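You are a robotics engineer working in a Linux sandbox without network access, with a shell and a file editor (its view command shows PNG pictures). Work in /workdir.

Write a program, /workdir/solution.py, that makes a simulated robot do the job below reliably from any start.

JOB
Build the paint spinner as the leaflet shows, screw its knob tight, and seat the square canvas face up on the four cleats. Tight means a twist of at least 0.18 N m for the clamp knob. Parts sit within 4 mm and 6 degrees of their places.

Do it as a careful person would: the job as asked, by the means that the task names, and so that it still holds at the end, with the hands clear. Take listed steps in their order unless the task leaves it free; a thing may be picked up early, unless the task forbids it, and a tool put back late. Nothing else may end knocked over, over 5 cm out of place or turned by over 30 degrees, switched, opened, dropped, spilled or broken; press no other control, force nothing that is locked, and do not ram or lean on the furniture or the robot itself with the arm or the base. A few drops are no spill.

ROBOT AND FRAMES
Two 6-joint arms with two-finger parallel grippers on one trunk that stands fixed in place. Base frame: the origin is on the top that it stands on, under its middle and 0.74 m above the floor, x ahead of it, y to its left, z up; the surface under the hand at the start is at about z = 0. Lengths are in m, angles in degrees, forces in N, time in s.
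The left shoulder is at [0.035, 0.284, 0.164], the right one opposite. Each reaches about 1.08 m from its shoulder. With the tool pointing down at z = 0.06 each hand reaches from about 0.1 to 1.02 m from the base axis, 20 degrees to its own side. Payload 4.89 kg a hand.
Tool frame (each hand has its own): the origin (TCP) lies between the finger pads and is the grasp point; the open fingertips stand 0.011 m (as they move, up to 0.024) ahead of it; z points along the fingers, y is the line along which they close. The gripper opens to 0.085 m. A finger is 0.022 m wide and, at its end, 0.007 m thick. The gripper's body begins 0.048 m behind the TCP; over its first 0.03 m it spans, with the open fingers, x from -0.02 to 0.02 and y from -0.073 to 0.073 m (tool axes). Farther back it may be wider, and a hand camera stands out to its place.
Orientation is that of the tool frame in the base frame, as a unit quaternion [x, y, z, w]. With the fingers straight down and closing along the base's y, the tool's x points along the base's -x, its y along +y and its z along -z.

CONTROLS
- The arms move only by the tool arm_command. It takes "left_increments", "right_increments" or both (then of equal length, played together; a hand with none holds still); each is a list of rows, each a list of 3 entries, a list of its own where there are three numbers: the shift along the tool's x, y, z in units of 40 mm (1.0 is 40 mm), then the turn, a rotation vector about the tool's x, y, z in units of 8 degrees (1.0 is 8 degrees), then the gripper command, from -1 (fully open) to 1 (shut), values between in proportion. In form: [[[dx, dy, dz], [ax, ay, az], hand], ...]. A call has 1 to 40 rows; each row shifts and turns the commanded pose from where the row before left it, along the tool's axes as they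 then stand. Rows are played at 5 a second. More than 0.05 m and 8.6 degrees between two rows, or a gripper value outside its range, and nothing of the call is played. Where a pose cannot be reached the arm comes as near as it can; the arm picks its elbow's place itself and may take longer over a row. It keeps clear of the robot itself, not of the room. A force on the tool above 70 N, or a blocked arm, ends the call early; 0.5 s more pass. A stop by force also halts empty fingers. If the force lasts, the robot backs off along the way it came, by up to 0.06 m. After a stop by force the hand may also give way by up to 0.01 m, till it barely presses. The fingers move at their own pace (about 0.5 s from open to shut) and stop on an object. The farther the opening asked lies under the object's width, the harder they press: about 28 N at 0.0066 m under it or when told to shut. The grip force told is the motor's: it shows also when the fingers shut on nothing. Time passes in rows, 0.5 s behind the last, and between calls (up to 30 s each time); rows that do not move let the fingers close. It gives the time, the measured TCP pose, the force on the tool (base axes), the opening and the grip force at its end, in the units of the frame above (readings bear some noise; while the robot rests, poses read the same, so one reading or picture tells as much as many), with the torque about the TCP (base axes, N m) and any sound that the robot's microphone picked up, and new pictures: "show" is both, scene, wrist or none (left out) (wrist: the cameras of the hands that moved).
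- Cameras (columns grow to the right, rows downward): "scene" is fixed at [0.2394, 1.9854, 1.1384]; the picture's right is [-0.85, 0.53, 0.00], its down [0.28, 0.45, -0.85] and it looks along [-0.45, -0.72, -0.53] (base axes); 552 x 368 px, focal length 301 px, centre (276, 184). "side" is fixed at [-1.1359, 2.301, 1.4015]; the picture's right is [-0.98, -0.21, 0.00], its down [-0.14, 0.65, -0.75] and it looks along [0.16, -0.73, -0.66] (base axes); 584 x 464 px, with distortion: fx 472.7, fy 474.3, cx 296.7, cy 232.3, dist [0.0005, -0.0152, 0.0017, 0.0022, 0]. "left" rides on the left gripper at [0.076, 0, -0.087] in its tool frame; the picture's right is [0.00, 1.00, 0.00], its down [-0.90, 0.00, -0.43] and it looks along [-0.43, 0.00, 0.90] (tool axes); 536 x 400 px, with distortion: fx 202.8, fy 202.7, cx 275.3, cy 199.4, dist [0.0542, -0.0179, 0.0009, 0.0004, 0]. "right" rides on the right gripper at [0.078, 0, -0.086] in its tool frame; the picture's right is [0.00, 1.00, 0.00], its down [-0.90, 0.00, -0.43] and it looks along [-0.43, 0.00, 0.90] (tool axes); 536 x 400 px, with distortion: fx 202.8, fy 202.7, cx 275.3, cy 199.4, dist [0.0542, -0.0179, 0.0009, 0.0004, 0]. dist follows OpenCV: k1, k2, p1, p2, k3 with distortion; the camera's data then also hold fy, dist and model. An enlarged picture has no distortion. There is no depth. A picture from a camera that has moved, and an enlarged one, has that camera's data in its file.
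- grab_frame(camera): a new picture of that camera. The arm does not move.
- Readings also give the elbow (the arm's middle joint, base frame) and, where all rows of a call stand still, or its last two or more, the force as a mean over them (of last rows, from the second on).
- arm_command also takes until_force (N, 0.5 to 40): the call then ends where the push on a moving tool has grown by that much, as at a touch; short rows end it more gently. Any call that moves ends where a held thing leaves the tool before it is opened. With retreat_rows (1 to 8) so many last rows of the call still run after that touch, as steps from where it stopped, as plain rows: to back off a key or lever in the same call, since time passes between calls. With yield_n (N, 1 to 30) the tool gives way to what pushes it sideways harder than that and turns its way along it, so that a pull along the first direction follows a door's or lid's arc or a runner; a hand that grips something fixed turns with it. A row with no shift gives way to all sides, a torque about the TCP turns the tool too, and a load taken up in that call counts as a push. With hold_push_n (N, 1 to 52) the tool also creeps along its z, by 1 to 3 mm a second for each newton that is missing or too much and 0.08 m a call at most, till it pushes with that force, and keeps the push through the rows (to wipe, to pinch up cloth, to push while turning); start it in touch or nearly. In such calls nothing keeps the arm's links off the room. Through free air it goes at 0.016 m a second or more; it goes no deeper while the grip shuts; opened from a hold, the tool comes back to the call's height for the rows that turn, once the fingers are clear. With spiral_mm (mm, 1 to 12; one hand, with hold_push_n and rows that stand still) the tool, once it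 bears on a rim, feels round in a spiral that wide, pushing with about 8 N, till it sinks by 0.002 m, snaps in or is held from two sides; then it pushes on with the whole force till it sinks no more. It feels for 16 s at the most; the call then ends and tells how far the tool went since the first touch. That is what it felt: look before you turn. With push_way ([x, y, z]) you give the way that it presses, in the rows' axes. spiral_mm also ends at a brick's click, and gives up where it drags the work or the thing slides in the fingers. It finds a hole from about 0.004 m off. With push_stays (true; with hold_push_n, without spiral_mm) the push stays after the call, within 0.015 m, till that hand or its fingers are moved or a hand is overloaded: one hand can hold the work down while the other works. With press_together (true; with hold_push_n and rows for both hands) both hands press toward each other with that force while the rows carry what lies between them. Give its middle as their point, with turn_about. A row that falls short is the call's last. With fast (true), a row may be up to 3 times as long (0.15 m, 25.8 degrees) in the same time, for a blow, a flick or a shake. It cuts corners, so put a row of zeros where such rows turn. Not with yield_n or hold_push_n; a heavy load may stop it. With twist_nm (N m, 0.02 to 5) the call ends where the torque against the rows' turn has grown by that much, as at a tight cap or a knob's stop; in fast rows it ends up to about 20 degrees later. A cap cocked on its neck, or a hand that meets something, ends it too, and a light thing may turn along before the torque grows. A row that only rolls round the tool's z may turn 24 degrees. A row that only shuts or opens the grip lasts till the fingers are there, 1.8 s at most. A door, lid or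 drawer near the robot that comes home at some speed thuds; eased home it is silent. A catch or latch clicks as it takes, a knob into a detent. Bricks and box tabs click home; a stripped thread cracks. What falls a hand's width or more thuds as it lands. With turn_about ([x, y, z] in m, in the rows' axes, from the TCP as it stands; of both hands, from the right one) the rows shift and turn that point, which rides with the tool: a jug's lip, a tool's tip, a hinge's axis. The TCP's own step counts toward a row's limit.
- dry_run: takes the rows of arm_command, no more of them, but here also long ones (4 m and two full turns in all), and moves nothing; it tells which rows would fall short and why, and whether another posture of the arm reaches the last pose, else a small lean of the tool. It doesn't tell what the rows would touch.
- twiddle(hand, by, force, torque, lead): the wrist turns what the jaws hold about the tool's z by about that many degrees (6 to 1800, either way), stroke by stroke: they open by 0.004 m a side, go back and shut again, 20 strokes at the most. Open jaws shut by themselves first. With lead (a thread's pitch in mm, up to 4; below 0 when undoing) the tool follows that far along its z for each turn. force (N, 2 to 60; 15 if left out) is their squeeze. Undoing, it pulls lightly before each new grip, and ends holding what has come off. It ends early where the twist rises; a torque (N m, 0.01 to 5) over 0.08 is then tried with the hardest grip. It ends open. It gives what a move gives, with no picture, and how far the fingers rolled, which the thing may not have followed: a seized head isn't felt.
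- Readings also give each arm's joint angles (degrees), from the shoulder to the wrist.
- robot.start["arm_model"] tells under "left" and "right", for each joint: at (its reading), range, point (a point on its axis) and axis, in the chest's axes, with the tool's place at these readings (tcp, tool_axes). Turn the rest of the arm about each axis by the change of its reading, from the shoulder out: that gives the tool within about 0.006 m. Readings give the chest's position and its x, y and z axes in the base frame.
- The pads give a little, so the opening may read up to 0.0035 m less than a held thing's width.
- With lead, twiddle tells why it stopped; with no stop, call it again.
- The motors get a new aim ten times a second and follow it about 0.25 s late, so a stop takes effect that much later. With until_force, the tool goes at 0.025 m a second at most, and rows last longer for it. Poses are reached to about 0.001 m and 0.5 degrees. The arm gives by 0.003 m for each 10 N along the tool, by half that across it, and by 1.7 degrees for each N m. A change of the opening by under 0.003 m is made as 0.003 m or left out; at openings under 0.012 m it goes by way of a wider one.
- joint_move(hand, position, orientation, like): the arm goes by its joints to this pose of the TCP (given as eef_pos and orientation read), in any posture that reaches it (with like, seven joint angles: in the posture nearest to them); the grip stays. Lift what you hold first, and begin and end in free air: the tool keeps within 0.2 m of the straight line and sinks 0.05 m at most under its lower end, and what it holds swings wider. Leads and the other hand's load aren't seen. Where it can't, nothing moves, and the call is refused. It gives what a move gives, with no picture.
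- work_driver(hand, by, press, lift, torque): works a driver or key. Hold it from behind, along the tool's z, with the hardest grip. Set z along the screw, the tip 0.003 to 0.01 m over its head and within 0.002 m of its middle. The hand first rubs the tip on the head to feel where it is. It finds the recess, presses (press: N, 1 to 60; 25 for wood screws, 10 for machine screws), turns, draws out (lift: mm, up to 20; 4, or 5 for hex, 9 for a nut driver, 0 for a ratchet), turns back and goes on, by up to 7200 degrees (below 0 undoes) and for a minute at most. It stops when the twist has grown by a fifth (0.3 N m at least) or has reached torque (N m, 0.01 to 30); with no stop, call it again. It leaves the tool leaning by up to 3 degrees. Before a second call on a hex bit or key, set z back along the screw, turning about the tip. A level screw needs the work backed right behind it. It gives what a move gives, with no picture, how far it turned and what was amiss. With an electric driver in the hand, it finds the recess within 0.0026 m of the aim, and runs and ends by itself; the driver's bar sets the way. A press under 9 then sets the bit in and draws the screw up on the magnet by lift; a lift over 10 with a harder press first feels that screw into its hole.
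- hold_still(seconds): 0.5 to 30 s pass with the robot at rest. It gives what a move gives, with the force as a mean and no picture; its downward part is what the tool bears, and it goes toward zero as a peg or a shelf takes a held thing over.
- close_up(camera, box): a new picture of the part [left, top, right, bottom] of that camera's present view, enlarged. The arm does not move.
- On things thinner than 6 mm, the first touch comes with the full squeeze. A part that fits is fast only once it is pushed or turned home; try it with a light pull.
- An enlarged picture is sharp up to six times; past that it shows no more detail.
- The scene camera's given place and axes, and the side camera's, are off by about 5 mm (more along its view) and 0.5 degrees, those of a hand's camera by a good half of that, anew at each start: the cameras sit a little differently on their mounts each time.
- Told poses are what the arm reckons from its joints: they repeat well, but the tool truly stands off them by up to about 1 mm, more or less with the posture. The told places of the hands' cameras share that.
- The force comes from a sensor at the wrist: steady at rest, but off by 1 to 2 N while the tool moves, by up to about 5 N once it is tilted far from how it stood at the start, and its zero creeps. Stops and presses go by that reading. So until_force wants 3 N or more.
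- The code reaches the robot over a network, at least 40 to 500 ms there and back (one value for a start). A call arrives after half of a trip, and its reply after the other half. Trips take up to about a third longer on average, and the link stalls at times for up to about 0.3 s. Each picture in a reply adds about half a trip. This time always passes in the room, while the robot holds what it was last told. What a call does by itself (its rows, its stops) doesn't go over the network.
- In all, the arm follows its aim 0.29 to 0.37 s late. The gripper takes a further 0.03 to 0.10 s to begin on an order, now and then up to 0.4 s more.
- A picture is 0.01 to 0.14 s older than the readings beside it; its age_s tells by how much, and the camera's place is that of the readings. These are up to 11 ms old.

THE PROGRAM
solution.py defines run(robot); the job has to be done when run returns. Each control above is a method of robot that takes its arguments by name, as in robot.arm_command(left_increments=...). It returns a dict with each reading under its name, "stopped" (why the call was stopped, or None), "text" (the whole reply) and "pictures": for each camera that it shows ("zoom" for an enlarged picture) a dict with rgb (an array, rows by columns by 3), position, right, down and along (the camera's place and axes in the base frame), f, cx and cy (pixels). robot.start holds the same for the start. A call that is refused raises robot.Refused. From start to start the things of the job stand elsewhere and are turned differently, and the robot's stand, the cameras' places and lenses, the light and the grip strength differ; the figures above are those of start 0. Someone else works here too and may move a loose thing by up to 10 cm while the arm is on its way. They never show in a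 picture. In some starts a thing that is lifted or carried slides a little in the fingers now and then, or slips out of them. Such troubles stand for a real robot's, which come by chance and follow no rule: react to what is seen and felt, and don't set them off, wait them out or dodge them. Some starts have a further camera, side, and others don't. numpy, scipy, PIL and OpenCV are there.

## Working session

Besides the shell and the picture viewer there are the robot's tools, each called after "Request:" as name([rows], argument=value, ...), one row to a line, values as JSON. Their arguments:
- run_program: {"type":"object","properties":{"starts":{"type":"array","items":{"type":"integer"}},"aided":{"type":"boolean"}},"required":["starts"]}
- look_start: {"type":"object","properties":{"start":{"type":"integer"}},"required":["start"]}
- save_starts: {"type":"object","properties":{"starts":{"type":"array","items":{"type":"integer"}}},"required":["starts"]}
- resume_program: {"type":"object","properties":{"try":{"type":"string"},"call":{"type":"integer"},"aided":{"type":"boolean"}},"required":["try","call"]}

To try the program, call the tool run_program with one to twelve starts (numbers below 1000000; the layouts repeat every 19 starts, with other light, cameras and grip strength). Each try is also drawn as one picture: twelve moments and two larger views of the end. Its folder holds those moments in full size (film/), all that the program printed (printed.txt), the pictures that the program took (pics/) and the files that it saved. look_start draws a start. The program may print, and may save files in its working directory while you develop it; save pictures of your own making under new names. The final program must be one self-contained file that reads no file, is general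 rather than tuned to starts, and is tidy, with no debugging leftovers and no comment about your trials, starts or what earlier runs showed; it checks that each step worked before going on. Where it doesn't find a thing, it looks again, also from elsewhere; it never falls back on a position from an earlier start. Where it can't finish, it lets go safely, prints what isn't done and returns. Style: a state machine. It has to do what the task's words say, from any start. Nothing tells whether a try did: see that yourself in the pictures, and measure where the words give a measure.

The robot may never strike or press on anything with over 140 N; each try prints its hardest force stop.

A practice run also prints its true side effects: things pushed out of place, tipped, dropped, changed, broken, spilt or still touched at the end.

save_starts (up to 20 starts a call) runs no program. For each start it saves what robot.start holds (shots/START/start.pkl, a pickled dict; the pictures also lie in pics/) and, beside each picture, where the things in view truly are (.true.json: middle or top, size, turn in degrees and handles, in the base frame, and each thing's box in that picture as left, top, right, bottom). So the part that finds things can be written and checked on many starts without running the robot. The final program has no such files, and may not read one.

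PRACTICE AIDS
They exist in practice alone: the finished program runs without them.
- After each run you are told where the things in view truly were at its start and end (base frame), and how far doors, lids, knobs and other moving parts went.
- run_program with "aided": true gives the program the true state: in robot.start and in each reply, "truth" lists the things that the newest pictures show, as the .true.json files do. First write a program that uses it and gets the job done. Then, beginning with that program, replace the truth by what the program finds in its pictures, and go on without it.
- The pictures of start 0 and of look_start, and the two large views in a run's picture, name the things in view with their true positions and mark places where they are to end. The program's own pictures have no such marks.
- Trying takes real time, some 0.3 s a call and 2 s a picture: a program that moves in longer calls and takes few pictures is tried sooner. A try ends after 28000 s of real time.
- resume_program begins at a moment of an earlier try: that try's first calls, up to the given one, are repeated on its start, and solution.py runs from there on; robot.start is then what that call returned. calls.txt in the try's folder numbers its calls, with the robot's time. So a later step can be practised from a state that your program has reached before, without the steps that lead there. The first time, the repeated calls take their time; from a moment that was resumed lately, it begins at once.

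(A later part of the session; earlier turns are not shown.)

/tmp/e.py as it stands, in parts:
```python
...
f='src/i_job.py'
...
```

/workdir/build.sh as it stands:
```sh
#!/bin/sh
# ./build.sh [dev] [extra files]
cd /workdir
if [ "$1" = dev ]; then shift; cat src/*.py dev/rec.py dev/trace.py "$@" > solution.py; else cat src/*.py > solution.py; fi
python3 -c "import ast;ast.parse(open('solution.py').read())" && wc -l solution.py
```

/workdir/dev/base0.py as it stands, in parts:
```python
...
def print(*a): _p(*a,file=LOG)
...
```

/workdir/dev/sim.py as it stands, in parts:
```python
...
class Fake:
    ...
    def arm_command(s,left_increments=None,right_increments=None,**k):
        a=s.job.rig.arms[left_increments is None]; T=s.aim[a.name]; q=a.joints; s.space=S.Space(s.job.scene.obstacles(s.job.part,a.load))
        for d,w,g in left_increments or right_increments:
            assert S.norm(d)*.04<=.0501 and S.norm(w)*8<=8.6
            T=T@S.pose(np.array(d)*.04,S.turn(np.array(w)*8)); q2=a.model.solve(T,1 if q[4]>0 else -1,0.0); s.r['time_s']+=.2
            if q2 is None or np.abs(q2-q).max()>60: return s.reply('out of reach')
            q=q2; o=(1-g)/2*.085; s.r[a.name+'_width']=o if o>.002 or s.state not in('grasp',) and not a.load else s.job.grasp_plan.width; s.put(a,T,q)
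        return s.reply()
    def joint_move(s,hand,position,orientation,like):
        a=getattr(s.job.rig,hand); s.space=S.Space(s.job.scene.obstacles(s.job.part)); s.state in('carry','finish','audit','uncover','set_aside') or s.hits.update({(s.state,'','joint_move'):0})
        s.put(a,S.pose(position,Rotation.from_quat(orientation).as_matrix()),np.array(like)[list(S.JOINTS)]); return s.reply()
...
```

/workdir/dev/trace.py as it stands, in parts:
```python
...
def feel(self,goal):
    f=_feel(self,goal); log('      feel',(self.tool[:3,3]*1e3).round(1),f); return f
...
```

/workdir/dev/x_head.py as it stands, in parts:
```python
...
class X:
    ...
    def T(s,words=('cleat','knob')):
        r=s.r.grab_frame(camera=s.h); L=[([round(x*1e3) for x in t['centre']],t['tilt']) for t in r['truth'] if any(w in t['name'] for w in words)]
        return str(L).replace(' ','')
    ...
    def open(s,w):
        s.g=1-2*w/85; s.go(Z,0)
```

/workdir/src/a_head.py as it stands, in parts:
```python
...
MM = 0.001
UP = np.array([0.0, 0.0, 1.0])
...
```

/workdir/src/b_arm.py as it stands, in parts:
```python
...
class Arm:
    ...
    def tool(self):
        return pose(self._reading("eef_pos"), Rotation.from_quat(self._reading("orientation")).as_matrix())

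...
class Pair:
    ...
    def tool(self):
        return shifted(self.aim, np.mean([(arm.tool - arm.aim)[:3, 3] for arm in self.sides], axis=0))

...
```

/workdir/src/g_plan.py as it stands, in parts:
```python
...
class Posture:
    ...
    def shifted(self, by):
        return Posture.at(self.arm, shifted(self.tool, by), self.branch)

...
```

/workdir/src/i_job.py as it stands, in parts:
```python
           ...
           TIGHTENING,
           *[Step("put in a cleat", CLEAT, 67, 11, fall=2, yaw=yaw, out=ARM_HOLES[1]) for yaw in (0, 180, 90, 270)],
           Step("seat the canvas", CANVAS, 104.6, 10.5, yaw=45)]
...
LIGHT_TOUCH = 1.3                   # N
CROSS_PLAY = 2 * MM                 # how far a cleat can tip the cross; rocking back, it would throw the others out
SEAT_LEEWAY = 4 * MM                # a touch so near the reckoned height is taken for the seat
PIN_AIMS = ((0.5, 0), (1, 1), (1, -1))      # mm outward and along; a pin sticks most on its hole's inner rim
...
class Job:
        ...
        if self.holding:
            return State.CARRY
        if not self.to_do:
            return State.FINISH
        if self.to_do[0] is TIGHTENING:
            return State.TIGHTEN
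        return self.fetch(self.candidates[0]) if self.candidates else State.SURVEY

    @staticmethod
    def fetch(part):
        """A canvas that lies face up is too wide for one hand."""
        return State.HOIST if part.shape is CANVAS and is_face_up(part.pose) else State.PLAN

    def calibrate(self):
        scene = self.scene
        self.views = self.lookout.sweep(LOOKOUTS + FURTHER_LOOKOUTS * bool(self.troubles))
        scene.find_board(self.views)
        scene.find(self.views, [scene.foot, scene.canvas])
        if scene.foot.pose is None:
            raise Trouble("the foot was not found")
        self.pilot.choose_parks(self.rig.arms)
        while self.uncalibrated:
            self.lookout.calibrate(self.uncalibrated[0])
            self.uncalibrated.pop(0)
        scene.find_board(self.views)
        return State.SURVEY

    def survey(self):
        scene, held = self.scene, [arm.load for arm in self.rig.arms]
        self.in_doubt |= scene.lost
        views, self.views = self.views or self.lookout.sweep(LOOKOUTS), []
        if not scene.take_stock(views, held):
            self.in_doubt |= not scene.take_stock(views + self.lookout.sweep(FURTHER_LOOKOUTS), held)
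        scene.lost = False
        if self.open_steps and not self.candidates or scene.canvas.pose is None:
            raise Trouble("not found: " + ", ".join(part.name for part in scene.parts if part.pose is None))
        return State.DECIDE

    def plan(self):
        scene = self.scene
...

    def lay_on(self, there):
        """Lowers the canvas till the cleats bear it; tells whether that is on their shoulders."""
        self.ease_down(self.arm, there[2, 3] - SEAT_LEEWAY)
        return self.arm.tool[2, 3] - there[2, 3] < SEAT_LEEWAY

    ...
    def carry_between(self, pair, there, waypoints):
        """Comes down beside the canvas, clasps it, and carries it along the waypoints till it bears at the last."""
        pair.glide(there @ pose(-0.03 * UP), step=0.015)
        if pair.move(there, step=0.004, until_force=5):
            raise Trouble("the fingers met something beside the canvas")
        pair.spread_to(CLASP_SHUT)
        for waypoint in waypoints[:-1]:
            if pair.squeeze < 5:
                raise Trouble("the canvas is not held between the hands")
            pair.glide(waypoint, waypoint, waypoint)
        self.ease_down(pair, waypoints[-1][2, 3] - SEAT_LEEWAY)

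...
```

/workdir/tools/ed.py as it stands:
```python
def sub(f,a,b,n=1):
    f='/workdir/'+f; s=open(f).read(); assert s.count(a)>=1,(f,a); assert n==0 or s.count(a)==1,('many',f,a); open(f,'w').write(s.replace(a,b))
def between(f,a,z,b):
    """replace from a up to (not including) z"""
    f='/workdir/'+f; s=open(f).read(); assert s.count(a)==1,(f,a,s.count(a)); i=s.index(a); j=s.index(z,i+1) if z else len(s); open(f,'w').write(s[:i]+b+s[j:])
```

```bash
cd /workdir && grep -E "^[A-Z]" runs/064_start19/log.txt | awk '{printf "%s %s; ",$1,$2}'; echo; grep -n "HOIST" runs/064_start19/log.txt | tail -1 | cut -d: -f1 | xargs -I{} tail -n +{} runs/064_start19/log.txt | cut -c1-130 | head -40
```

```text
AUDIT canvas; SURVEY canvas; HOIST canvas; RECOVER canvas; AUDIT canvas; SURVEY canvas; AUDIT canvas; TROUBLE audit; RECOVER canvas; AUDIT canvas; SURVEY cleat; PLAN cleat; APPROACH cleat; GRASP cleat; TROUBLE grasp; RECOVER cleat; PLAN cleat; APPROACH cleat; GRASP cleat; TROUBLE grasp; RECOVER cleat; PLAN cleat; APPROACH cleat; GRASP cleat; SET_ASIDE cleat; RECOVER cleat; PLAN cleat; APPROACH cleat; TROUBLE approach; RECOVER cleat; PLAN cleat; APPROACH cleat; GRASP cleat; CARRY cleat; INSERT cleat; CHECK cleat; PLAN cleat; APPROACH cleat; TROUBLE approach; RECOVER cleat; PLAN cleat; APPROACH cleat; GRASP cleat; CARRY cleat; INSERT cleat; CHECK cleat; AUDIT canvas; SURVEY cleat; PLAN cleat; APPROACH cleat; GRASP cleat; CARRY cleat; INSERT cleat; CHECK cleat; AUDIT canvas; HOIST canvas; RECOVER canvas; AUDIT canvas; FINISH #718; 
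HOIST canvas #677 t1496 cpu100
    inspect_canvas v79 sh 0.67 True canvas [384.7 244.1  16.1] t0 y-150 | err [ 0.7  0.1 -1.9] t0 y30.0
      pair [384.3 244.8  46. ] sp 170.0 real 200.3 sq -0.1 [[0.3, -1.2, -0.1], [-0.1, 0.0, -1.1]] 
  #685 arm_com left {'until_force': 5} [0.4712, 0.295, 0.0377] F [0.2, -1.5, 0.0] w 0.0  
      pair [384.4 244.7  15.8] sp 170.0 real 200.8 sq -0.1 [[0.2, -1.5, 0.0], [-0.3, -0.1, -1.2]] 
      pair [384.3 244.5  16.7] sp 143.0 real 180.8 sq 10.7 [[9.2, 4.0, -0.4], [-10.1, -5.3, 0.6]] 
      pair feel [384.1 244.4  33.8] sp 143.0 real 180.6 sq 9.8 [[8.87, 3.74, -1.02], [-8.73, -5.13, -2.02]] 
      pair [384.1 244.4  33.8] sp 143.0 real 180.6 sq 9.8 [[8.96, 3.78, -1.09], [-8.59, -5.11, -2.07]] 
      pair [384.  244.5 164.5] sp 143.0 real 180.8 sq 12.5 [[11.07, 5.04, -0.67], [-11.12, -6.54, -2.21]] 
      pair [405.7 -48.2 165. ] sp 143.0 real 181.0 sq 9.5 [[9.46, 0.53, -0.55], [-9.37, -1.89, -2.05]] 
      pair [405.9 -47.7 135.8] sp 143.0 real 180.9 sq 9.5 [[9.48, 0.4, -0.62], [-9.42, -1.68, -1.89]] 
      pair feel [405.9 -47.7 135.8] sp 143.0 real 180.9 sq 9.5 [[9.46, 0.42, -0.51], [-9.42, -1.74, -1.77]] 
      pair feel [405.5 -48.  135.1] sp 143.0 real 180.6 sq 10.3 [[10.25, 0.61, -0.51], [-10.33, -1.93, -1.88]] 
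      pair feel [405.5 -47.8 134.3] sp 143.0 real 180.8 sq 9.7 [[9.58, 0.43, -0.52], [-9.75, -1.89, -1.87]] 
      pair feel [405.8 -47.7 133.6] sp 143.0 real 181.0 sq 9.7 [[9.36, 0.45, -0.37], [-9.88, -2.11, -1.54]] 
      pair feel [406.  -47.8 132.1] sp 143.0 real 181.1 sq 9.8 [[9.38, 0.58, -0.32], [-10.0, -2.05, -1.15]] 
      pair feel [405.5 -47.9 130.9] sp 143.0 real 181.1 sq 8.2 [[7.87, 0.23, -0.39], [-8.36, -1.72, -1.09]] 
      pair feel [405.7 -47.9 130.4] sp 143.0 real 181.0 sq 8.7 [[8.43, 0.37, -0.31], [-8.95, -1.68, -0.81]] 
      pair feel [405.8 -48.1 129.2] sp 143.0 real 181.0 sq 8.6 [[8.21, 0.29, -0.41], [-8.94, -1.66, -1.22]] 
      pair feel [405.4 -48.  128.1] sp 143.0 real 181.1 sq 8.0 [[7.67, 0.3, -0.36], [-8.3, -1.66, -1.16]] 
      pair feel [405.5 -48.2 127.2] sp 143.0 real 181.0 sq 8.5 [[8.0, 0.39, -0.33], [-9.02, -1.43, -0.9]] 
      pair feel [405.8 -48.2 126.8] sp 143.0 real 181.1 sq 9.2 [[8.55, 0.61, 1.03], [-9.73, -1.36, 1.04]] 
      pair [405.6 -48.2 126. ] sp 170.0 real 202.5 sq -0.4 [[-0.5, -1.5, -0.2], [0.0, -0.1, -1.3]] 
      pair [405.5 -48.  246. ] sp 170.0 real 203.8 sq -0.1 [[0.1, -1.2, -0.4], [0.0, 0.0, -1.5]] 
RECOVER canvas #704 t1559 cpu101
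AUDIT canvas #704 t1559 cpu101
    is_seated v80 sh 0.87 True canvas None 
    locate v81 sh 0.72  hub [404.4 -49.8  72.7] t0 y145 | err [-0.6 -0.8 -0.3] t0 y55.0 
    under v82-85 missing 0
FINISH  #718 t1597 cpu102
```

```bash
cd /workdir && awk '/^INSERT cleat/{p=1} /^PLAN|^SURVEY|^HOIST/{if(p&&/^SURVEY/){getline x; print x} p=0} p' runs/064_start19/log.txt | cut -c1-128 | sed 's/  */ /g' | awk '/feel/{sub(/ feel /,"");printf "%s;",$0; f=1; next} {if(f)print ""; f=0; print}' | head -40
```

```text
INSERT cleat #543 t1263 cpu79
 locate v40 sh 0.60 hub [404.5 -48.4 72.7] t0 y142 | err [ 0.5 1.6 -0.3] t0 y52.0 
 gauge v41 sh 0.80 cleat [457.2 -92.4 133.6] t1 y51 | err [ 0.2 -0.4 0.6] t0 y-141.0 d [ 0.1 0.4 -0.4] r [-0. 1. 0.1] 
 hole v42 sh 0.87 [460.1 -90.3 78. ] moved [1.4 0.8] out [ 0.79 -0.62]
[453. -99.8 135.1] [ 0.67 -1.23 -0.04];[453.1 -99.7 134.1] [ 0.47 -1.27 -0.13];[453.1 -99.6 133.1] [ 0.67 -1.31 0.04];[452.9 -99.9 132. ] [ 0.65 -1.4 0.27];[452.9 -99.9 131. ] [ 0.65 -1.48 0.67];[452.7 -99.6 130.1] [ 0.52 -1. 0.54];[452.7 -99.7 129. ] [ 0.54 -0.76 0.2 ];[452.4 -99.8 127.9] [ 0.56 -1. 0.25];[452.5 -99.7 126.9] [ 0.57 -1.09 0.03];[452.5 -99.7 125.8] [ 0.61 -1.12 0.05];[452.5 -99.8 124.9] [ 0.72 -1.2 0.24];[452.5 -99.8 124.9] [ 0.65 -1.21 0.25];[452.5 -99.8 122.8] [ 0.66 -1.25 -0.06];[452.6 -99.7 122.2] [ 0.65 -1.18 0.37];[452.3 -99.7 121.1] [ 0.75 -1.23 0.73];[452.3 -99.8 123. ] [ 0.14 -0.8 -0.24];
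CHECK cleat #567 t1298 cpu80
 locate v43 sh 0.64 hub [404.3 -49.2 72.7] t0 y144 | err [ 0.3 -0.2 -0.3] t0 y54.0 
 is_seated v44 sh 0.81 True cleat [460.4 -90.3 100.6] t0 y-36 | err [-0.6 -0.3 0.6] t0 y-140.0 
INSERT cleat #582 t1331 cpu82
 locate v48 sh 0.53 hub [402.6 -52.7 72.7] t0 y143 | err [-1.4 -3.7 -0.3] t0 y54.0 
 gauge v49 sh 0.79 cleat [347.5 -9.9 132.7] t2 y-127 | err [-0.5 -0.9 0.7] t2 y168.0 d [ 0.5 -0.3 1.7] r [ 0.4 -1.8 -0.7]
 hole v50 sh 0.73 [345.6 -11.6 78. ] moved [-1.7 -0.1] out [-0.8 0.6]
[354.3 -0.9 136.6] [-0.85 -0.97 -1.7 ];[354.3 -1. 135.5] [-0.77 -1.01 -1.59];[354.2 -0.7 134.7] [-0.73 -0.92 -1.73];[354.2 -0.9 133.7] [-0.75 -0.81 -1.77];[354.3 -0.8 132.6] [-0.8 -0.64 -1.3 ];[354.5 -0.9 131.6] [-0.73 -0.76 -1.24];[354.1 -1.3 129.7] [-0.79 -0.53 -1.64];[354.3 -1.4 128.7] [-0.77 -0.78 -1.51];[353.9 -1.3 127.9] [-0.75 -0.87 -1.26];[354.1 -1.3 126.9] [-0.83 -0.84 -1.4 ];[353.9 -1.2 125.8] [-0.94 -0.85 -1.41];[354.1 -1.4 124.5] [-1.02 -0.93 -1.55];[353.9 -1.4 123.5] [-1. -0.89 -1.68];[354.2 -1.3 122.7] [-1.28 -0.75 -0.47];
 #601 arm_com left {} [0.3543, -0.0014, 0.122] F [-1.1, -0.5, -0.3] w 0.0265 ['heard: thud']
[354.3 -1.4 122. ] [-1.02 -0.75 -0.37];[354.2 -1.3 123.9] [-0.62 -1.08 -1.79];
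CHECK cleat #605 t1366 cpu83
 locate v51 sh 0.51 hub [403.7 -50.9 72.7] t0 y145 | err [-0.3 -1.9 -0.3] t0 y55.0 
 is_seated v52 sh 0.78 True cleat [345.8 -11.2 100.9] t0 y144 | err [-0.2 -0.2 0.9] t0 y168.0 
AUDIT canvas #607 t1366 cpu83
 locate v53 sh 0.50 hub [404.5 -48.3 72.7] t0 y145 | err [ 0.5 0.7 -0.3] t0 y55.0 
 is_seated v54 sh 0.67 True cleat [347.5 -8.7 95.8] t0 y145 | err [ 1.5 2.3 -4.2] t0 y168.0 
 is_seated v55 sh 0.86 True cleat [461.5 -87.2 100.9] t0 y-35 | err [-0.5 0.8 0.9] t0 y-139.0 
 is_seated v56 sh 0.15 False cleat None 
 is_seated v57 sh 0.81 True cleat [444.3 8.1 100. ] t0 y55 | err [0.3 1.1 0. ] t0 y-90.0 
 [('cleat', ([400, -320, 20], 80)), ('canvas', ([384, 244, 18], 0))]
INSERT cleat #645 t1451 cpu98
 locate v68 sh 0.61 hub [405.6 -50.3 72.7] t0 y146 | err [ 1.6 -1.3 -0.3] t0 y55.0 
 gauge v69 sh 0.80 cleat [ 364.7 -105.5 134.2] t2 y-35 | err [ 0.7 -1.5 0.2] t1 y-38.0 d [-1. -1. 0.8] r [-0. -2. 0.
 hole v70 sh 0.80 [ 365.4 -107.4 78. ] moved [-1.6 0.2] out [-0.56 -0.83]
[355.5 -99.9 133.6] [ 2.59 -2.74 0.67];[ 355.7 -100.1 132.4] [ 2.59 -2.8 0.63];[ 355.5 -100.1 131.5] [ 2.63 -2.98 0.65];[ 355.5 -100. 130.4] [ 2.58 -3.05 0.55];[ 355.6 -100.1 129.3] [ 2.62 -3.06 0.57];[354.4 -99.6 128.5] [ 2.84 -2.72 0.7 ];[354.9 -99.4 127.2] [ 2.6 -2.83 0.65];[354.8 -99.3 126.2] [ 2.55 -2.82 0.49];[354.8 -99.2 125.1] [ 2.7 -2.97 0.55];[354.7 -99.4 124.1] [ 2.7 -3.05 0.48];[354.7 -99.4 122.9] [ 2.59 -3.07 0.54];[354.7 -99.3 121.9] [ 2.55 -2.97 0.53];[355. -99.3 120.8] [ 2.48 -2.9 0.41];[354.7 -99.4 120. ] [ 2.37 -3.2 1.38];[354.5 -99.4 118.9] [ 2.44 -3.24 1.67];[354.7 -99.2 121. ] [ 2.77 -2.66 0.13];
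CHECK cleat #668 t1486 cpu99
 locate v71 sh 0.60 hub [404.6 -49.8 72.7] t0 y146 | err [ 0.6 -0.8 -0.3] t0 y55.0 
 is_seated v72 sh 0.79 True cleat [ 364.5 -107.1 99.8] t1 y-124 | err [ 0.5 -1.1 -0.2] t0 y-38.0 
AUDIT canvas #670 t1486 cpu99
 locate v73 sh 0.57 hub [404.6 -48.3 72.7] t0 y146 | err [ 0.6 0.7 -0.3] t0 y55.0 
 is_seated v74 sh 0.83 True cleat [346.7 -9.5 99. ] t0 y146 | err [ 0.7 0.5 -1. ] t0 y168.0 
 is_seated v75 sh 0.83 True cleat [462.1 -87.3 100.1] t0 y-34 | err [0.1 0.7 0.1] t0 y-139.0 
 is_seated v76 sh 0.81 True cleat [ 364.9 -105.2 97.7] t1 y-124 | err [ 0.9 0.8 -2.3] t0 y-38.0 
 is_seated v77 sh 0.81 True cleat [444.2 7.8 100.6] t1 y56 | err [0.2 0.8 0.6] t0 y-91.0 
```

```bash
cd /workdir; for r in 042 054; do echo $r $(grep -h "^INSERT cleat" runs/${r}_*/log.txt | wc -l); for f in runs/${r}_*/log.txt; do awk -v f=$f '/^[A-Z]/{s=$1" "$2} /thud/{print substr(f,6,11), s, $1}' $f; done | tr '\n' ';'; echo; done; cat dev/x_cycle.py | head -30
```

```text
042 48
042_start23 CARRY cleat #269;042_start27 CARRY canvas #332;042_start30 CARRY cleat #398;042_start30 CARRY cleat #415;
054 51
054_start35 INSERT cleat #347;054_start36 CARRY bearing #58;054_start36 CARRY cleat #371;
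def run(robot):
    x=X(robot); pos=np.zeros(3); np.set_printoptions(precision=1,suppress=True)
    def go(*ds,n=4):
        rows=[[(x.R.T@np.array(d,float)*1e-3/0.04).tolist(),Z,x.g] for d in ds]; pos[:]+=np.sum(ds,0)
        r=robot.arm_command(right_increments=rows+[[Z,Z,x.g]]*n); x.p=np.array(r['right_eef_pos'])*1e3; x.heard='heard' in r['text']
        return np.array(r.get('right_mean force',r['right_contact_force']))
    def state():
        r=robot.grab_frame(camera='right'); C=[t for t in r['truth'] if 'cleat' in t['name']]; a=[t for t in r['truth'] if t['name']=='upper arm'][0]
        return all(t['centre'][2]>0.095 and t['tilt']<6 for t in C), a['tilt'], a['yaw'], [round(t['centre'][2]*1e3) for t in C]
    free=np.array([0,0,-0.9]); go([0,0,-1]); rng=np.random.default_rng(SEED); t0=time.time()
    for k in range(ROUNDS):
        a=go(Z); o=[k,x.p,a-free,state()[1:4:2]]
        if UNBIND or k==0:
            b=go([0,0,1],[0,0,1]); o+=[b-a]
            for _ in range(GIVE):
                w=(b-free)*(1,1,0)
                if np.linalg.norm(w)<1.3: break
                b=go(w/np.abs(w).max()); o+=['>',b-free]
            o+=[state()[1:4:2]]
        x.g=1-2*36.5/85; go(Z,n=0); h=x.heard; s=state(); print(*o,'|',s[0],s[2],'THUD'*h)
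        if not s[0] or h or time.time()-t0>LIMIT: break
        free=go(np.array([0,-1.3,-2])-pos); x.g=1; go(Z,n=0)
        d=rng.uniform(*OUT); go(*[[0,0,1]]*4,*[[rng.uniform(-.3,.3),d/2,0]]*2,*[[0,0,-1]]*3,n=0)
```

```bash
cd /workdir && cat dev/x_head.py; grep -n "thud" runs/064_start19/calls.txt | cut -c1-160; wc -l runs/064_start19/calls.txt; sed -n '596,602p' runs/064_start19/calls.txt | cut -c1-140
```

```text
import time, numpy as np
from scipy.spatial.transform import Rotation
Z=[0,0,0]
class X:
    def __init__(s,robot,hand='right'):
        s.r,s.h=robot,hand; s.R=Rotation.from_quat(robot.start[hand+'_orientation']).as_matrix(); s.g=1
    def T(s,words=('cleat','knob')):
        r=s.r.grab_frame(camera=s.h); L=[([round(x*1e3) for x in t['centre']],t['tilt']) for t in r['truth'] if any(w in t['name'] for w in words)]
        return str(L).replace(' ','')
    def go(s,d,n=4,truth=True):
        r=s.r.arm_command(**{s.h+'_increments':[[(s.R.T@np.array(d)*1e-3/0.04).tolist(),Z,s.g]]+[[Z,Z,s.g]]*n})
        print(d,(np.array(r[s.h+'_eef_pos'])*1e3).round(1),r.get(s.h+'_mean force'),[x for x in r['text'].split('\n') if 'heard' in x] or '',s.T() if truth else '')
    def open(s,w):
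        s.g=1-2*w/85; s.go(Z,0)
720 runs/064_start19/calls.txt
596 1350.8 s arm_command
597 1352.5 s arm_command
598 1354.3 s arm_command
599 1356.0 s arm_command
600 1357.7 s arm_command
601 1359.4 s arm_command
602 1360.6 s arm_command
```

```bash
cd /workdir && cat > dev/x_press.py <<'E'
def run(robot):
    x=X(robot,HAND); t0=time.time(); np.set_printoptions(precision=1,suppress=True)
    def go(*ds,n=4):
        rows=[[(x.R.T@np.array(d,float)*1e-3/0.04).tolist(),Z,x.g] for d in ds]
        r=robot.arm_command(**{HAND+'_increments':rows+[[Z,Z,x.g]]*n}); x.p=np.array(r[HAND+'_eef_pos'])*1e3; x.heard|='heard' in r['text']
        return np.array(r.get(HAND+'_mean force',r[HAND+'_contact_force']))
    x.heard=False; free=go(Z); print(x.p,x.T(('cleat','arm')))
    for depth,rounds in PLAN:
        F=[]
        for k in range(rounds):
            x.heard=False; f=go(*[[0,0,-1]]*depth,n=6)-free; h=x.heard; F.append(f[2])
            if k==0 or h: print('  down',depth,k,x.p,f,x.T(('cleat','arm')),'THUD'*h)
            x.heard=False; go(*[[0,0,1]]*depth,n=3)
            if x.heard: print('  up',depth,k,x.T(('cleat',)),'THUD')
        print(depth,rounds,'F %.2f'%np.mean(F),x.T(('cleat',)),'%.0fs'%(time.time()-t0))
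E
(cat dev/x_head.py; echo "HAND='left'; PLAN=((1,25),(2,30),(3,30),(5,30))"; cat dev/x_press.py) > solution.py
```

```text
(no output)
```

Request:
resume_program(try="064_start19", call=598, aided=true)

```text
start 19: the program ran to its end; ended at 1859 s after 240 calls; force stops 0; side effects: sp cleat1 is still touched; picture: runs/065_start19/film.png
truly, at the start (base frame, m): spinner foot middle [0.404, -0.049, 0.037], turned 136.0 degrees; thrust bearing middle [0.301, 0.145, 0.014], turned 17.0 degrees; spinner hub middle [0.239, 0.3, 0.039], turned 38.0 degrees; lower arm middle [0.484, 0.207, 0.015], turned -96.0 degrees; upper arm middle [0.405, 0.23, 0.015], turned -90.0 degrees; brass washer middle [0.245, -0.215, 0.019], turned -90.0 degrees; canvas cleat middle [0.491, -0.198, 0.033], turned 113.0 degrees; canvas cleat middle [0.381, -0.429, 0.033], turned 124.0 degrees; canvas cleat middle [0.302, -0.416, 0.021], turned 157.0 degrees; canvas cleat middle [0.387, -0.306, 0.033], turned -112.0 degrees; square canvas middle [0.44, -0.285, 0.085], turned -90.0 degrees; spinner leaflet middle [0.63, -0.035, 0.133], turned -90.0 degrees; spinner board middle [0.355, -0.035, 0.017], turned -90.0 degrees
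truly, at the end (base frame, m): spinner foot middle [0.409, -0.051, 0.037], turned 136.0 degrees; thrust bearing middle [0.409, -0.051, 0.038], turned 32.0 degrees; spinner hub middle [0.408, -0.05, 0.073], turned 60.0 degrees; lower arm middle [0.407, -0.05, 0.082], turned -28.0 degrees; upper arm middle [0.407, -0.05, 0.082], turned -120.0 degrees; brass washer middle [0.406, -0.05, 0.09], turned -36.0 degrees; canvas cleat middle [0.466, -0.082, 0.107], turned -134.0 degrees; canvas cleat middle [0.349, -0.013, 0.106], turned 164.0 degrees; canvas cleat middle [0.37, -0.109, 0.101], turned -73.0 degrees; canvas cleat middle [0.44, 0.011, 0.101], turned -72.0 degrees; square canvas middle [0.386, 0.243, 0.018], turned 30.0 degrees; clamp knob middle [0.406, -0.049, 0.1], turned -39.0 degrees; spinner board middle [0.356, -0.036, 0.017], turned -90.0 degrees; spinner leaflet middle [0.63, -0.035, 0.133], turned -90.0 degrees
[354.   -1.3 129.4] [([402,-48,82],5),([402,-48,82],5),([457,-87,107],5),([348,-13,106],16),([360,-103,100],5),([442,9,102],5)]
  down 1 0 [354.3  -1.4 129.2] [-0.9  0.5  3.4] [([402,-48,82],5),([402,-48,82],5),([457,-86,107],5),([349,-13,106],16),([360,-103,100],5),([441,9,102],5)] 
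1 25 F 0.49 [([460,-84,107],5),([349,-13,106],18),([363,-105,100],5),([439,11,102],5)] 204s
  down 2 0 [354.5  -0.8 128.1] [0.3 0.1 3.4] [([403,-48,82],5),([403,-48,82],5),([460,-83,108],5),([349,-13,106],19),([363,-105,101],5),([439,11,102],5)] 
2 30 F 2.57 [([463,-81,107],5),([349,-13,106],19),([367,-107,101],5),([437,12,101],5)] 446s
  down 3 0 [354.4  -0.5 127.5] [ 0.4 -0.4  5.3] [([404,-48,82],6),([404,-48,82],6),([462,-81,108],6),([349,-13,105],19),([367,-107,101],6),([437,13,101],6)] 
3 30 F 5.45 [([464,-81,107],5),([349,-13,106],19),([369,-108,101],5),([438,12,101],5)] 800s
  down 5 0 [354.7  -1.  126.9] [-1.7  1.7 10.7] [([405,-49,82],6),([405,-49,82],6),([463,-80,108],6),([349,-13,105],19),([369,-107,101],6),([437,13,101],6)] 
5 30 F 9.33 [([466,-82,107],5),([349,-13,106],19),([370,-109,101],5),([440,11,101],5)] 1234s
```

```bash
cd /workdir && python3 - <<'E'
s=open('dev/x_press.py').read()
s=s.replace("x.heard=False; free=go(Z); print(x.p,x.T(('cleat','arm')))","""x.heard=False; free=go(*[[0,0,1]]*12); print(x.p,x.T(('cleat','arm')),x.heard)
    for k in range(12):
        f=go([0,0,-1])-free
        if f[2]>0.6: break
    print(k,f,x.p,x.T(('arm',))); free=go([0,0,1],[0,0,1])""").replace("        for k in range(rounds):\n","        for k in range(rounds):\n            if time.time()-t0>1200: break\n")
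open('dev/x_press2.py','w').write(s)
E
(cat dev/x_head.py; echo "HAND='left'; PLAN=((2,40),(3,40),(4,40))"; cat dev/x_press2.py) > solution.py
```

```text
(no output)
```

Request:
resume_program(try="064_start19", call=598, aided=true)

```text
start 19: the program ran to its end; ended at 1900 s after 254 calls; force stops 0; side effects: sp cleat1 is still touched; picture: runs/066_start19/film.png
truly, at the start (base frame, m): spinner foot middle [0.404, -0.049, 0.037], turned 136.0 degrees; thrust bearing middle [0.301, 0.145, 0.014], turned 17.0 degrees; spinner hub middle [0.239, 0.3, 0.039], turned 38.0 degrees; lower arm middle [0.484, 0.207, 0.015], turned -96.0 degrees; upper arm middle [0.405, 0.23, 0.015], turned -90.0 degrees; brass washer middle [0.245, -0.215, 0.019], turned -90.0 degrees; canvas cleat middle [0.491, -0.198, 0.033], turned 113.0 degrees; canvas cleat middle [0.381, -0.429, 0.033], turned 124.0 degrees; canvas cleat middle [0.302, -0.416, 0.021], turned 157.0 degrees; canvas cleat middle [0.387, -0.306, 0.033], turned -112.0 degrees; square canvas middle [0.44, -0.285, 0.085], turned -90.0 degrees; spinner leaflet middle [0.63, -0.035, 0.133], turned -90.0 degrees; spinner board middle [0.355, -0.035, 0.017], turned -90.0 degrees
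truly, at the end (base frame, m): spinner foot middle [0.405, -0.05, 0.037], turned 136.0 degrees; thrust bearing middle [0.405, -0.05, 0.038], turned 27.0 degrees; spinner hub middle [0.406, -0.05, 0.073], turned 57.0 degrees; lower arm middle [0.406, -0.05, 0.081], turned -32.0 degrees; upper arm middle [0.406, -0.049, 0.081], turned -124.0 degrees; brass washer middle [0.406, -0.05, 0.089], turned -40.0 degrees; canvas cleat middle [0.463, -0.087, 0.1], turned -137.0 degrees; canvas cleat middle [0.349, -0.012, 0.112], turned 164.0 degrees; canvas cleat middle [0.367, -0.106, 0.1], turned -77.0 degrees; canvas cleat middle [0.444, 0.008, 0.1], turned -76.0 degrees; square canvas middle [0.385, 0.244, 0.018], turned 30.0 degrees; clamp knob middle [0.406, -0.05, 0.099], turned -43.0 degrees; spinner board middle [0.355, -0.035, 0.017], turned -90.0 degrees; spinner leaflet middle [0.63, -0.035, 0.133], turned -90.0 degrees
[353.8  -0.9 137.1] [([405,-49,81],0),([405,-49,81],0),([461,-89,100],0),([348,-12,114],16),([363,-104,100],0),([446,7,100],0)] False
3 [-0.8  0.7  2. ] [353.5  -0.5 133.1] [([404,-49,81],1),([404,-49,81],1)]
  down 2 0 [354.2  -0.9 133.4] [-0.6  0.2  1.3] [([404,-49,81],0),([404,-49,81],0),([460,-89,101],0),([349,-12,110],16),([363,-104,100],0),([445,7,100],0)] 
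2 40 F 1.11 [([461,-89,100],0),([349,-12,112],18),([363,-104,100],0),([446,6,100],0)] 335s
  down 3 0 [354.2  -0.6 132.6] [-0.5  0.1  2. ] [([404,-49,81],1),([404,-49,81],1),([460,-88,101],1),([349,-12,110],17),([363,-104,100],1),([446,7,100],1)] 
3 40 F 1.93 [([461,-88,100],0),([349,-12,112],18),([365,-105,100],0),([446,7,100],0)] 711s
  down 4 0 [354.1  -0.7 131.4] [-0.7 -0.   2.2] [([404,-48,81],2),([404,-48,81],2),([460,-87,103],2),([349,-12,108],18),([363,-104,101],2),([444,8,101],2)] 
4 40 F 1.73 [([463,-87,100],0),([349,-12,112],19),([367,-106,100],0),([444,8,100],0)] 1109s
```

```bash
cd /workdir; (cat dev/x_head.py; echo "HAND='right'; PLAN=((2,30),(3,40),(4,40))"; sed 's/\]\]\*12)/]]*4)/; s/f\[2\]>0.6/f[2]>0.9/' dev/x_press2.py) > solution.py
```

```text
(no output)
```

Request:
resume_program(try="054_start35", call=346, aided=true)

```text
start 35: the program ran to its end; ended at 1446 s after 231 calls; force stops 0; side effects: sp cleat1 is still touched; picture: runs/067_start35/film.png
truly, at the start (base frame, m): spinner foot middle [0.325, -0.009, 0.037], turned 101.0 degrees; spinner hub middle [0.213, 0.374, 0.039], turned -114.0 degrees; lower arm middle [0.345, 0.28, 0.015], turned -90.0 degrees; upper arm middle [0.439, 0.299, 0.015], turned -63.0 degrees; brass washer middle [0.245, -0.165, 0.019], turned -90.0 degrees; canvas cleat middle [0.402, -0.204, 0.033], turned 96.0 degrees; canvas cleat middle [0.481, -0.295, 0.033], turned 21.0 degrees; canvas cleat middle [0.388, -0.308, 0.033], turned -63.0 degrees; square canvas middle [0.44, -0.235, 0.085], turned -90.0 degrees; clamp knob middle [0.083, -0.09, 0.008], turned -152.0 degrees; spinner leaflet middle [0.637, 0.017, 0.133], turned -90.0 degrees; spinner board middle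 [0.355, 0.015, 0.017], turned -90.0 degrees
truly, at the end (base frame, m): spinner foot middle [0.325, -0.008, 0.037], turned 101.0 degrees; spinner hub middle [0.325, -0.008, 0.073], turned -85.0 degrees; lower arm middle [0.325, -0.008, 0.081], turned 5.0 degrees; upper arm middle [0.325, -0.008, 0.081], turned -84.0 degrees; canvas cleat middle [0.256, -0.014, 0.1], turned -4.0 degrees; canvas cleat middle [0.319, 0.061, 0.108], turned 40.0 degrees; canvas cleat middle [0.393, -0.003, 0.1], turned -116.0 degrees; canvas cleat middle [0.332, -0.077, 0.1], turned 105.0 degrees; square canvas middle [0.44, -0.235, 0.085], turned -90.0 degrees; clamp knob middle [0.325, -0.008, 0.099], turned 81.0 degrees; spinner board middle [0.355, 0.015, 0.017], turned -90.0 degrees; spinner leaflet middle [0.637, 0.017, 0.133], turned -90.0 degrees
[325.7  62.7 130.8] [([325,-9,81],0),([325,-9,81],0),([256,-15,100],0),([318,61,106],0),([393,-3,100],0),([332,-78,100],0)] False
0 [-0.3  1.2  1.1] [326.1  62.6 130.5] [([325,-9,81],0),([325,-9,81],0)]
  down 2 0 [326.2  62.9 130. ] [-0.4  0.7  1.3] [([325,-8,81],1),([325,-8,81],1),([255,-14,100],1),([318,61,105],0),([393,-2,101],1),([332,-77,102],1)] 
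2 30 F 0.98 [([256,-14,100],0),([318,61,107],0),([393,-3,100],0),([332,-77,100],0)] 234s
  down 3 0 [326.4  62.5 129. ] [-0.8  2.9  1. ] [([325,-8,81],0),([325,-9,81],0),([256,-14,100],0),([319,61,104],0),([393,-3,100],0),([332,-77,100],0)] 
3 40 F 1.09 [([256,-14,100],0),([318,61,108],1),([393,-3,100],0),([332,-77,100],0)] 461s
  down 4 0 [326.2  62.9 128.3] [-0.7  3.   1.1] [([325,-8,81],0),([325,-8,81],0),([256,-14,100],0),([318,61,104],1),([393,-3,100],0),([332,-77,100],0)] 
4 40 F 1.15 [([256,-14,100],0),([319,61,108],1),([393,-3,100],0),([332,-77,100],0)] 740s
```

```bash
cd /workdir && python3 - <<'E'
s=open('dev/x_press.py').read()
s=s.replace("x.heard=False; free=go(Z);","x.heard=False; free=go([0,0,1],[0,1,1],[0,0,-1]);").replace("        for k in range(rounds):\n","        for k in range(rounds):\n            if time.time()-t0>900: break\n").replace("x.T(('cleat','arm'))","x.T(('cleat',))")
open('dev/x_press3.py','w').write(s)
E
(cat dev/x_head.py; echo "HAND='right'; PLAN=((4,50),(5,50))"; cat dev/x_press3.py) > solution.py
```

```text
(no output)
```

Request:
resume_program(try="054_start35", call=346, aided=true)

```text
start 35: the program ran to its end; ended at 1289 s after 152 calls; force stops 0; side effects: sp cleat1 is still touched; picture: runs/068_start35/film.png
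truly, at the start (base frame, m): spinner foot middle [0.325, -0.009, 0.037], turned 101.0 degrees; spinner hub middle [0.213, 0.374, 0.039], turned -114.0 degrees; lower arm middle [0.345, 0.28, 0.015], turned -90.0 degrees; upper arm middle [0.439, 0.299, 0.015], turned -63.0 degrees; brass washer middle [0.245, -0.165, 0.019], turned -90.0 degrees; canvas cleat middle [0.402, -0.204, 0.033], turned 96.0 degrees; canvas cleat middle [0.481, -0.295, 0.033], turned 21.0 degrees; canvas cleat middle [0.388, -0.308, 0.033], turned -63.0 degrees; square canvas middle [0.44, -0.235, 0.085], turned -90.0 degrees; clamp knob middle [0.083, -0.09, 0.008], turned -152.0 degrees; spinner leaflet middle [0.637, 0.017, 0.133], turned -90.0 degrees; spinner board middle [0.355, 0.015, 0.017], turned -90.0 degrees
truly, at the end (base frame, m): spinner foot middle [0.325, -0.007, 0.037], turned 101.0 degrees; spinner hub middle [0.325, -0.007, 0.073], turned -86.0 degrees; lower arm middle [0.325, -0.007, 0.081], turned 4.0 degrees; upper arm middle [0.325, -0.008, 0.081], turned -85.0 degrees; canvas cleat middle [0.255, -0.013, 0.1], turned -5.0 degrees; canvas cleat middle [0.318, 0.062, 0.103], turned 41.0 degrees; canvas cleat middle [0.331, -0.076, 0.1], turned 105.0 degrees; square canvas middle [0.44, -0.234, 0.085], turned -90.0 degrees; clamp knob middle [0.325, -0.007, 0.099], turned 81.0 degrees; spinner board middle [0.355, 0.016, 0.017], turned -90.0 degrees; spinner leaflet middle [0.637, 0.017, 0.133], turned -90.0 degrees
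[325.8  63.  127.9] [([256,-14,100],1),([318,61,103],1),([332,-77,101],1)]
  down 4 0 [325.6  63.5 124.3] [-0.2  3.   1.2] [([255,-13,100],3),([318,62,100],0),([332,-75,105],3)] 
4 50 F 1.41 [([255,-13,100],0),([318,62,103],0),([331,-76,100],0)] 633s
  down 5 0 [326.3  63.9 123.4] [-0.7  6.4  2.1] [([255,-11,101],2),([318,62,99],0),([331,-75,103],2)] 
5 50 F 2.03 [([255,-13,100],0),([318,62,103],0),([331,-76,100],0)] 912s
```

```bash
cd /workdir && export OMP_NUM_THREADS=1 OPENBLAS_NUM_THREADS=1 && PYTHONPATH=tools python3 - <<'E'
from ed import *
f='src/i_job.py'
between(f,"    @staticmethod\n    def ease_down(arm, height):","    def lay_on(",'''    @staticmethod
    def ease_down(arm, height):
        """Lowers the tool bit by bit to this height, or till it touches; gives the force in free air."""
        forces = [arm.feel(arm.aim)] * 3
        for _ in range(round((arm.tool[2, 3] - height) / MM)):
            forces.append(arm.feel(shifted(arm.aim, -MM * UP)))
            if (forces[-1] - np.mean(forces[-5:-2], axis=0))[2] > LIGHT_TOUCH:
                break
        return np.mean(forces[2:6], axis=0)

    def pin_in(self, there):
        """Lowers a cleat into its hole and takes its load off the cross; tells whether it went in."""
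        arm = self.arm
        free = self.ease_down(arm, there[2, 3])
        if arm.tool[2, 3] - there[2, 3] > 0.002:
            return False
        for _ in range(2):
            load = arm.force - free
            relief = np.sign(load) * (np.r_[np.abs(load[:2]), load[2]] > CROSS_LOAD)
            if relief.any():
                arm.feel(shifted(arm.aim, MM * relief))
        return True

''')
between(f,"CROSS_PLAY = ","SEAT_LEEWAY =","CROSS_LOAD = (1.0, 1.0, 0.4)        # N; more tips the cross, which may throw the cleats out as it rocks back\n")
sub(f,"pair.squeeze < 5","pair.squeeze < 4")
sub(f,"CLEAT, 67, 11, fall=2,","CLEAT, 67, 11, fall=2.5,")
E
sed -i "s/'uncover'/'hoist'/" dev/sim.py; timeout 500 python3 dev/sim.py 0-7 2>&1 | tail; ./build.sh dev
```

```text
0 ok t647 cpu17 ['detour cleat'] 
5 ok t638 cpu14 ['detour cleat'] 
clean 6 of 8 time,cpu [615.1667  13.8333]
2550 solution.py
```

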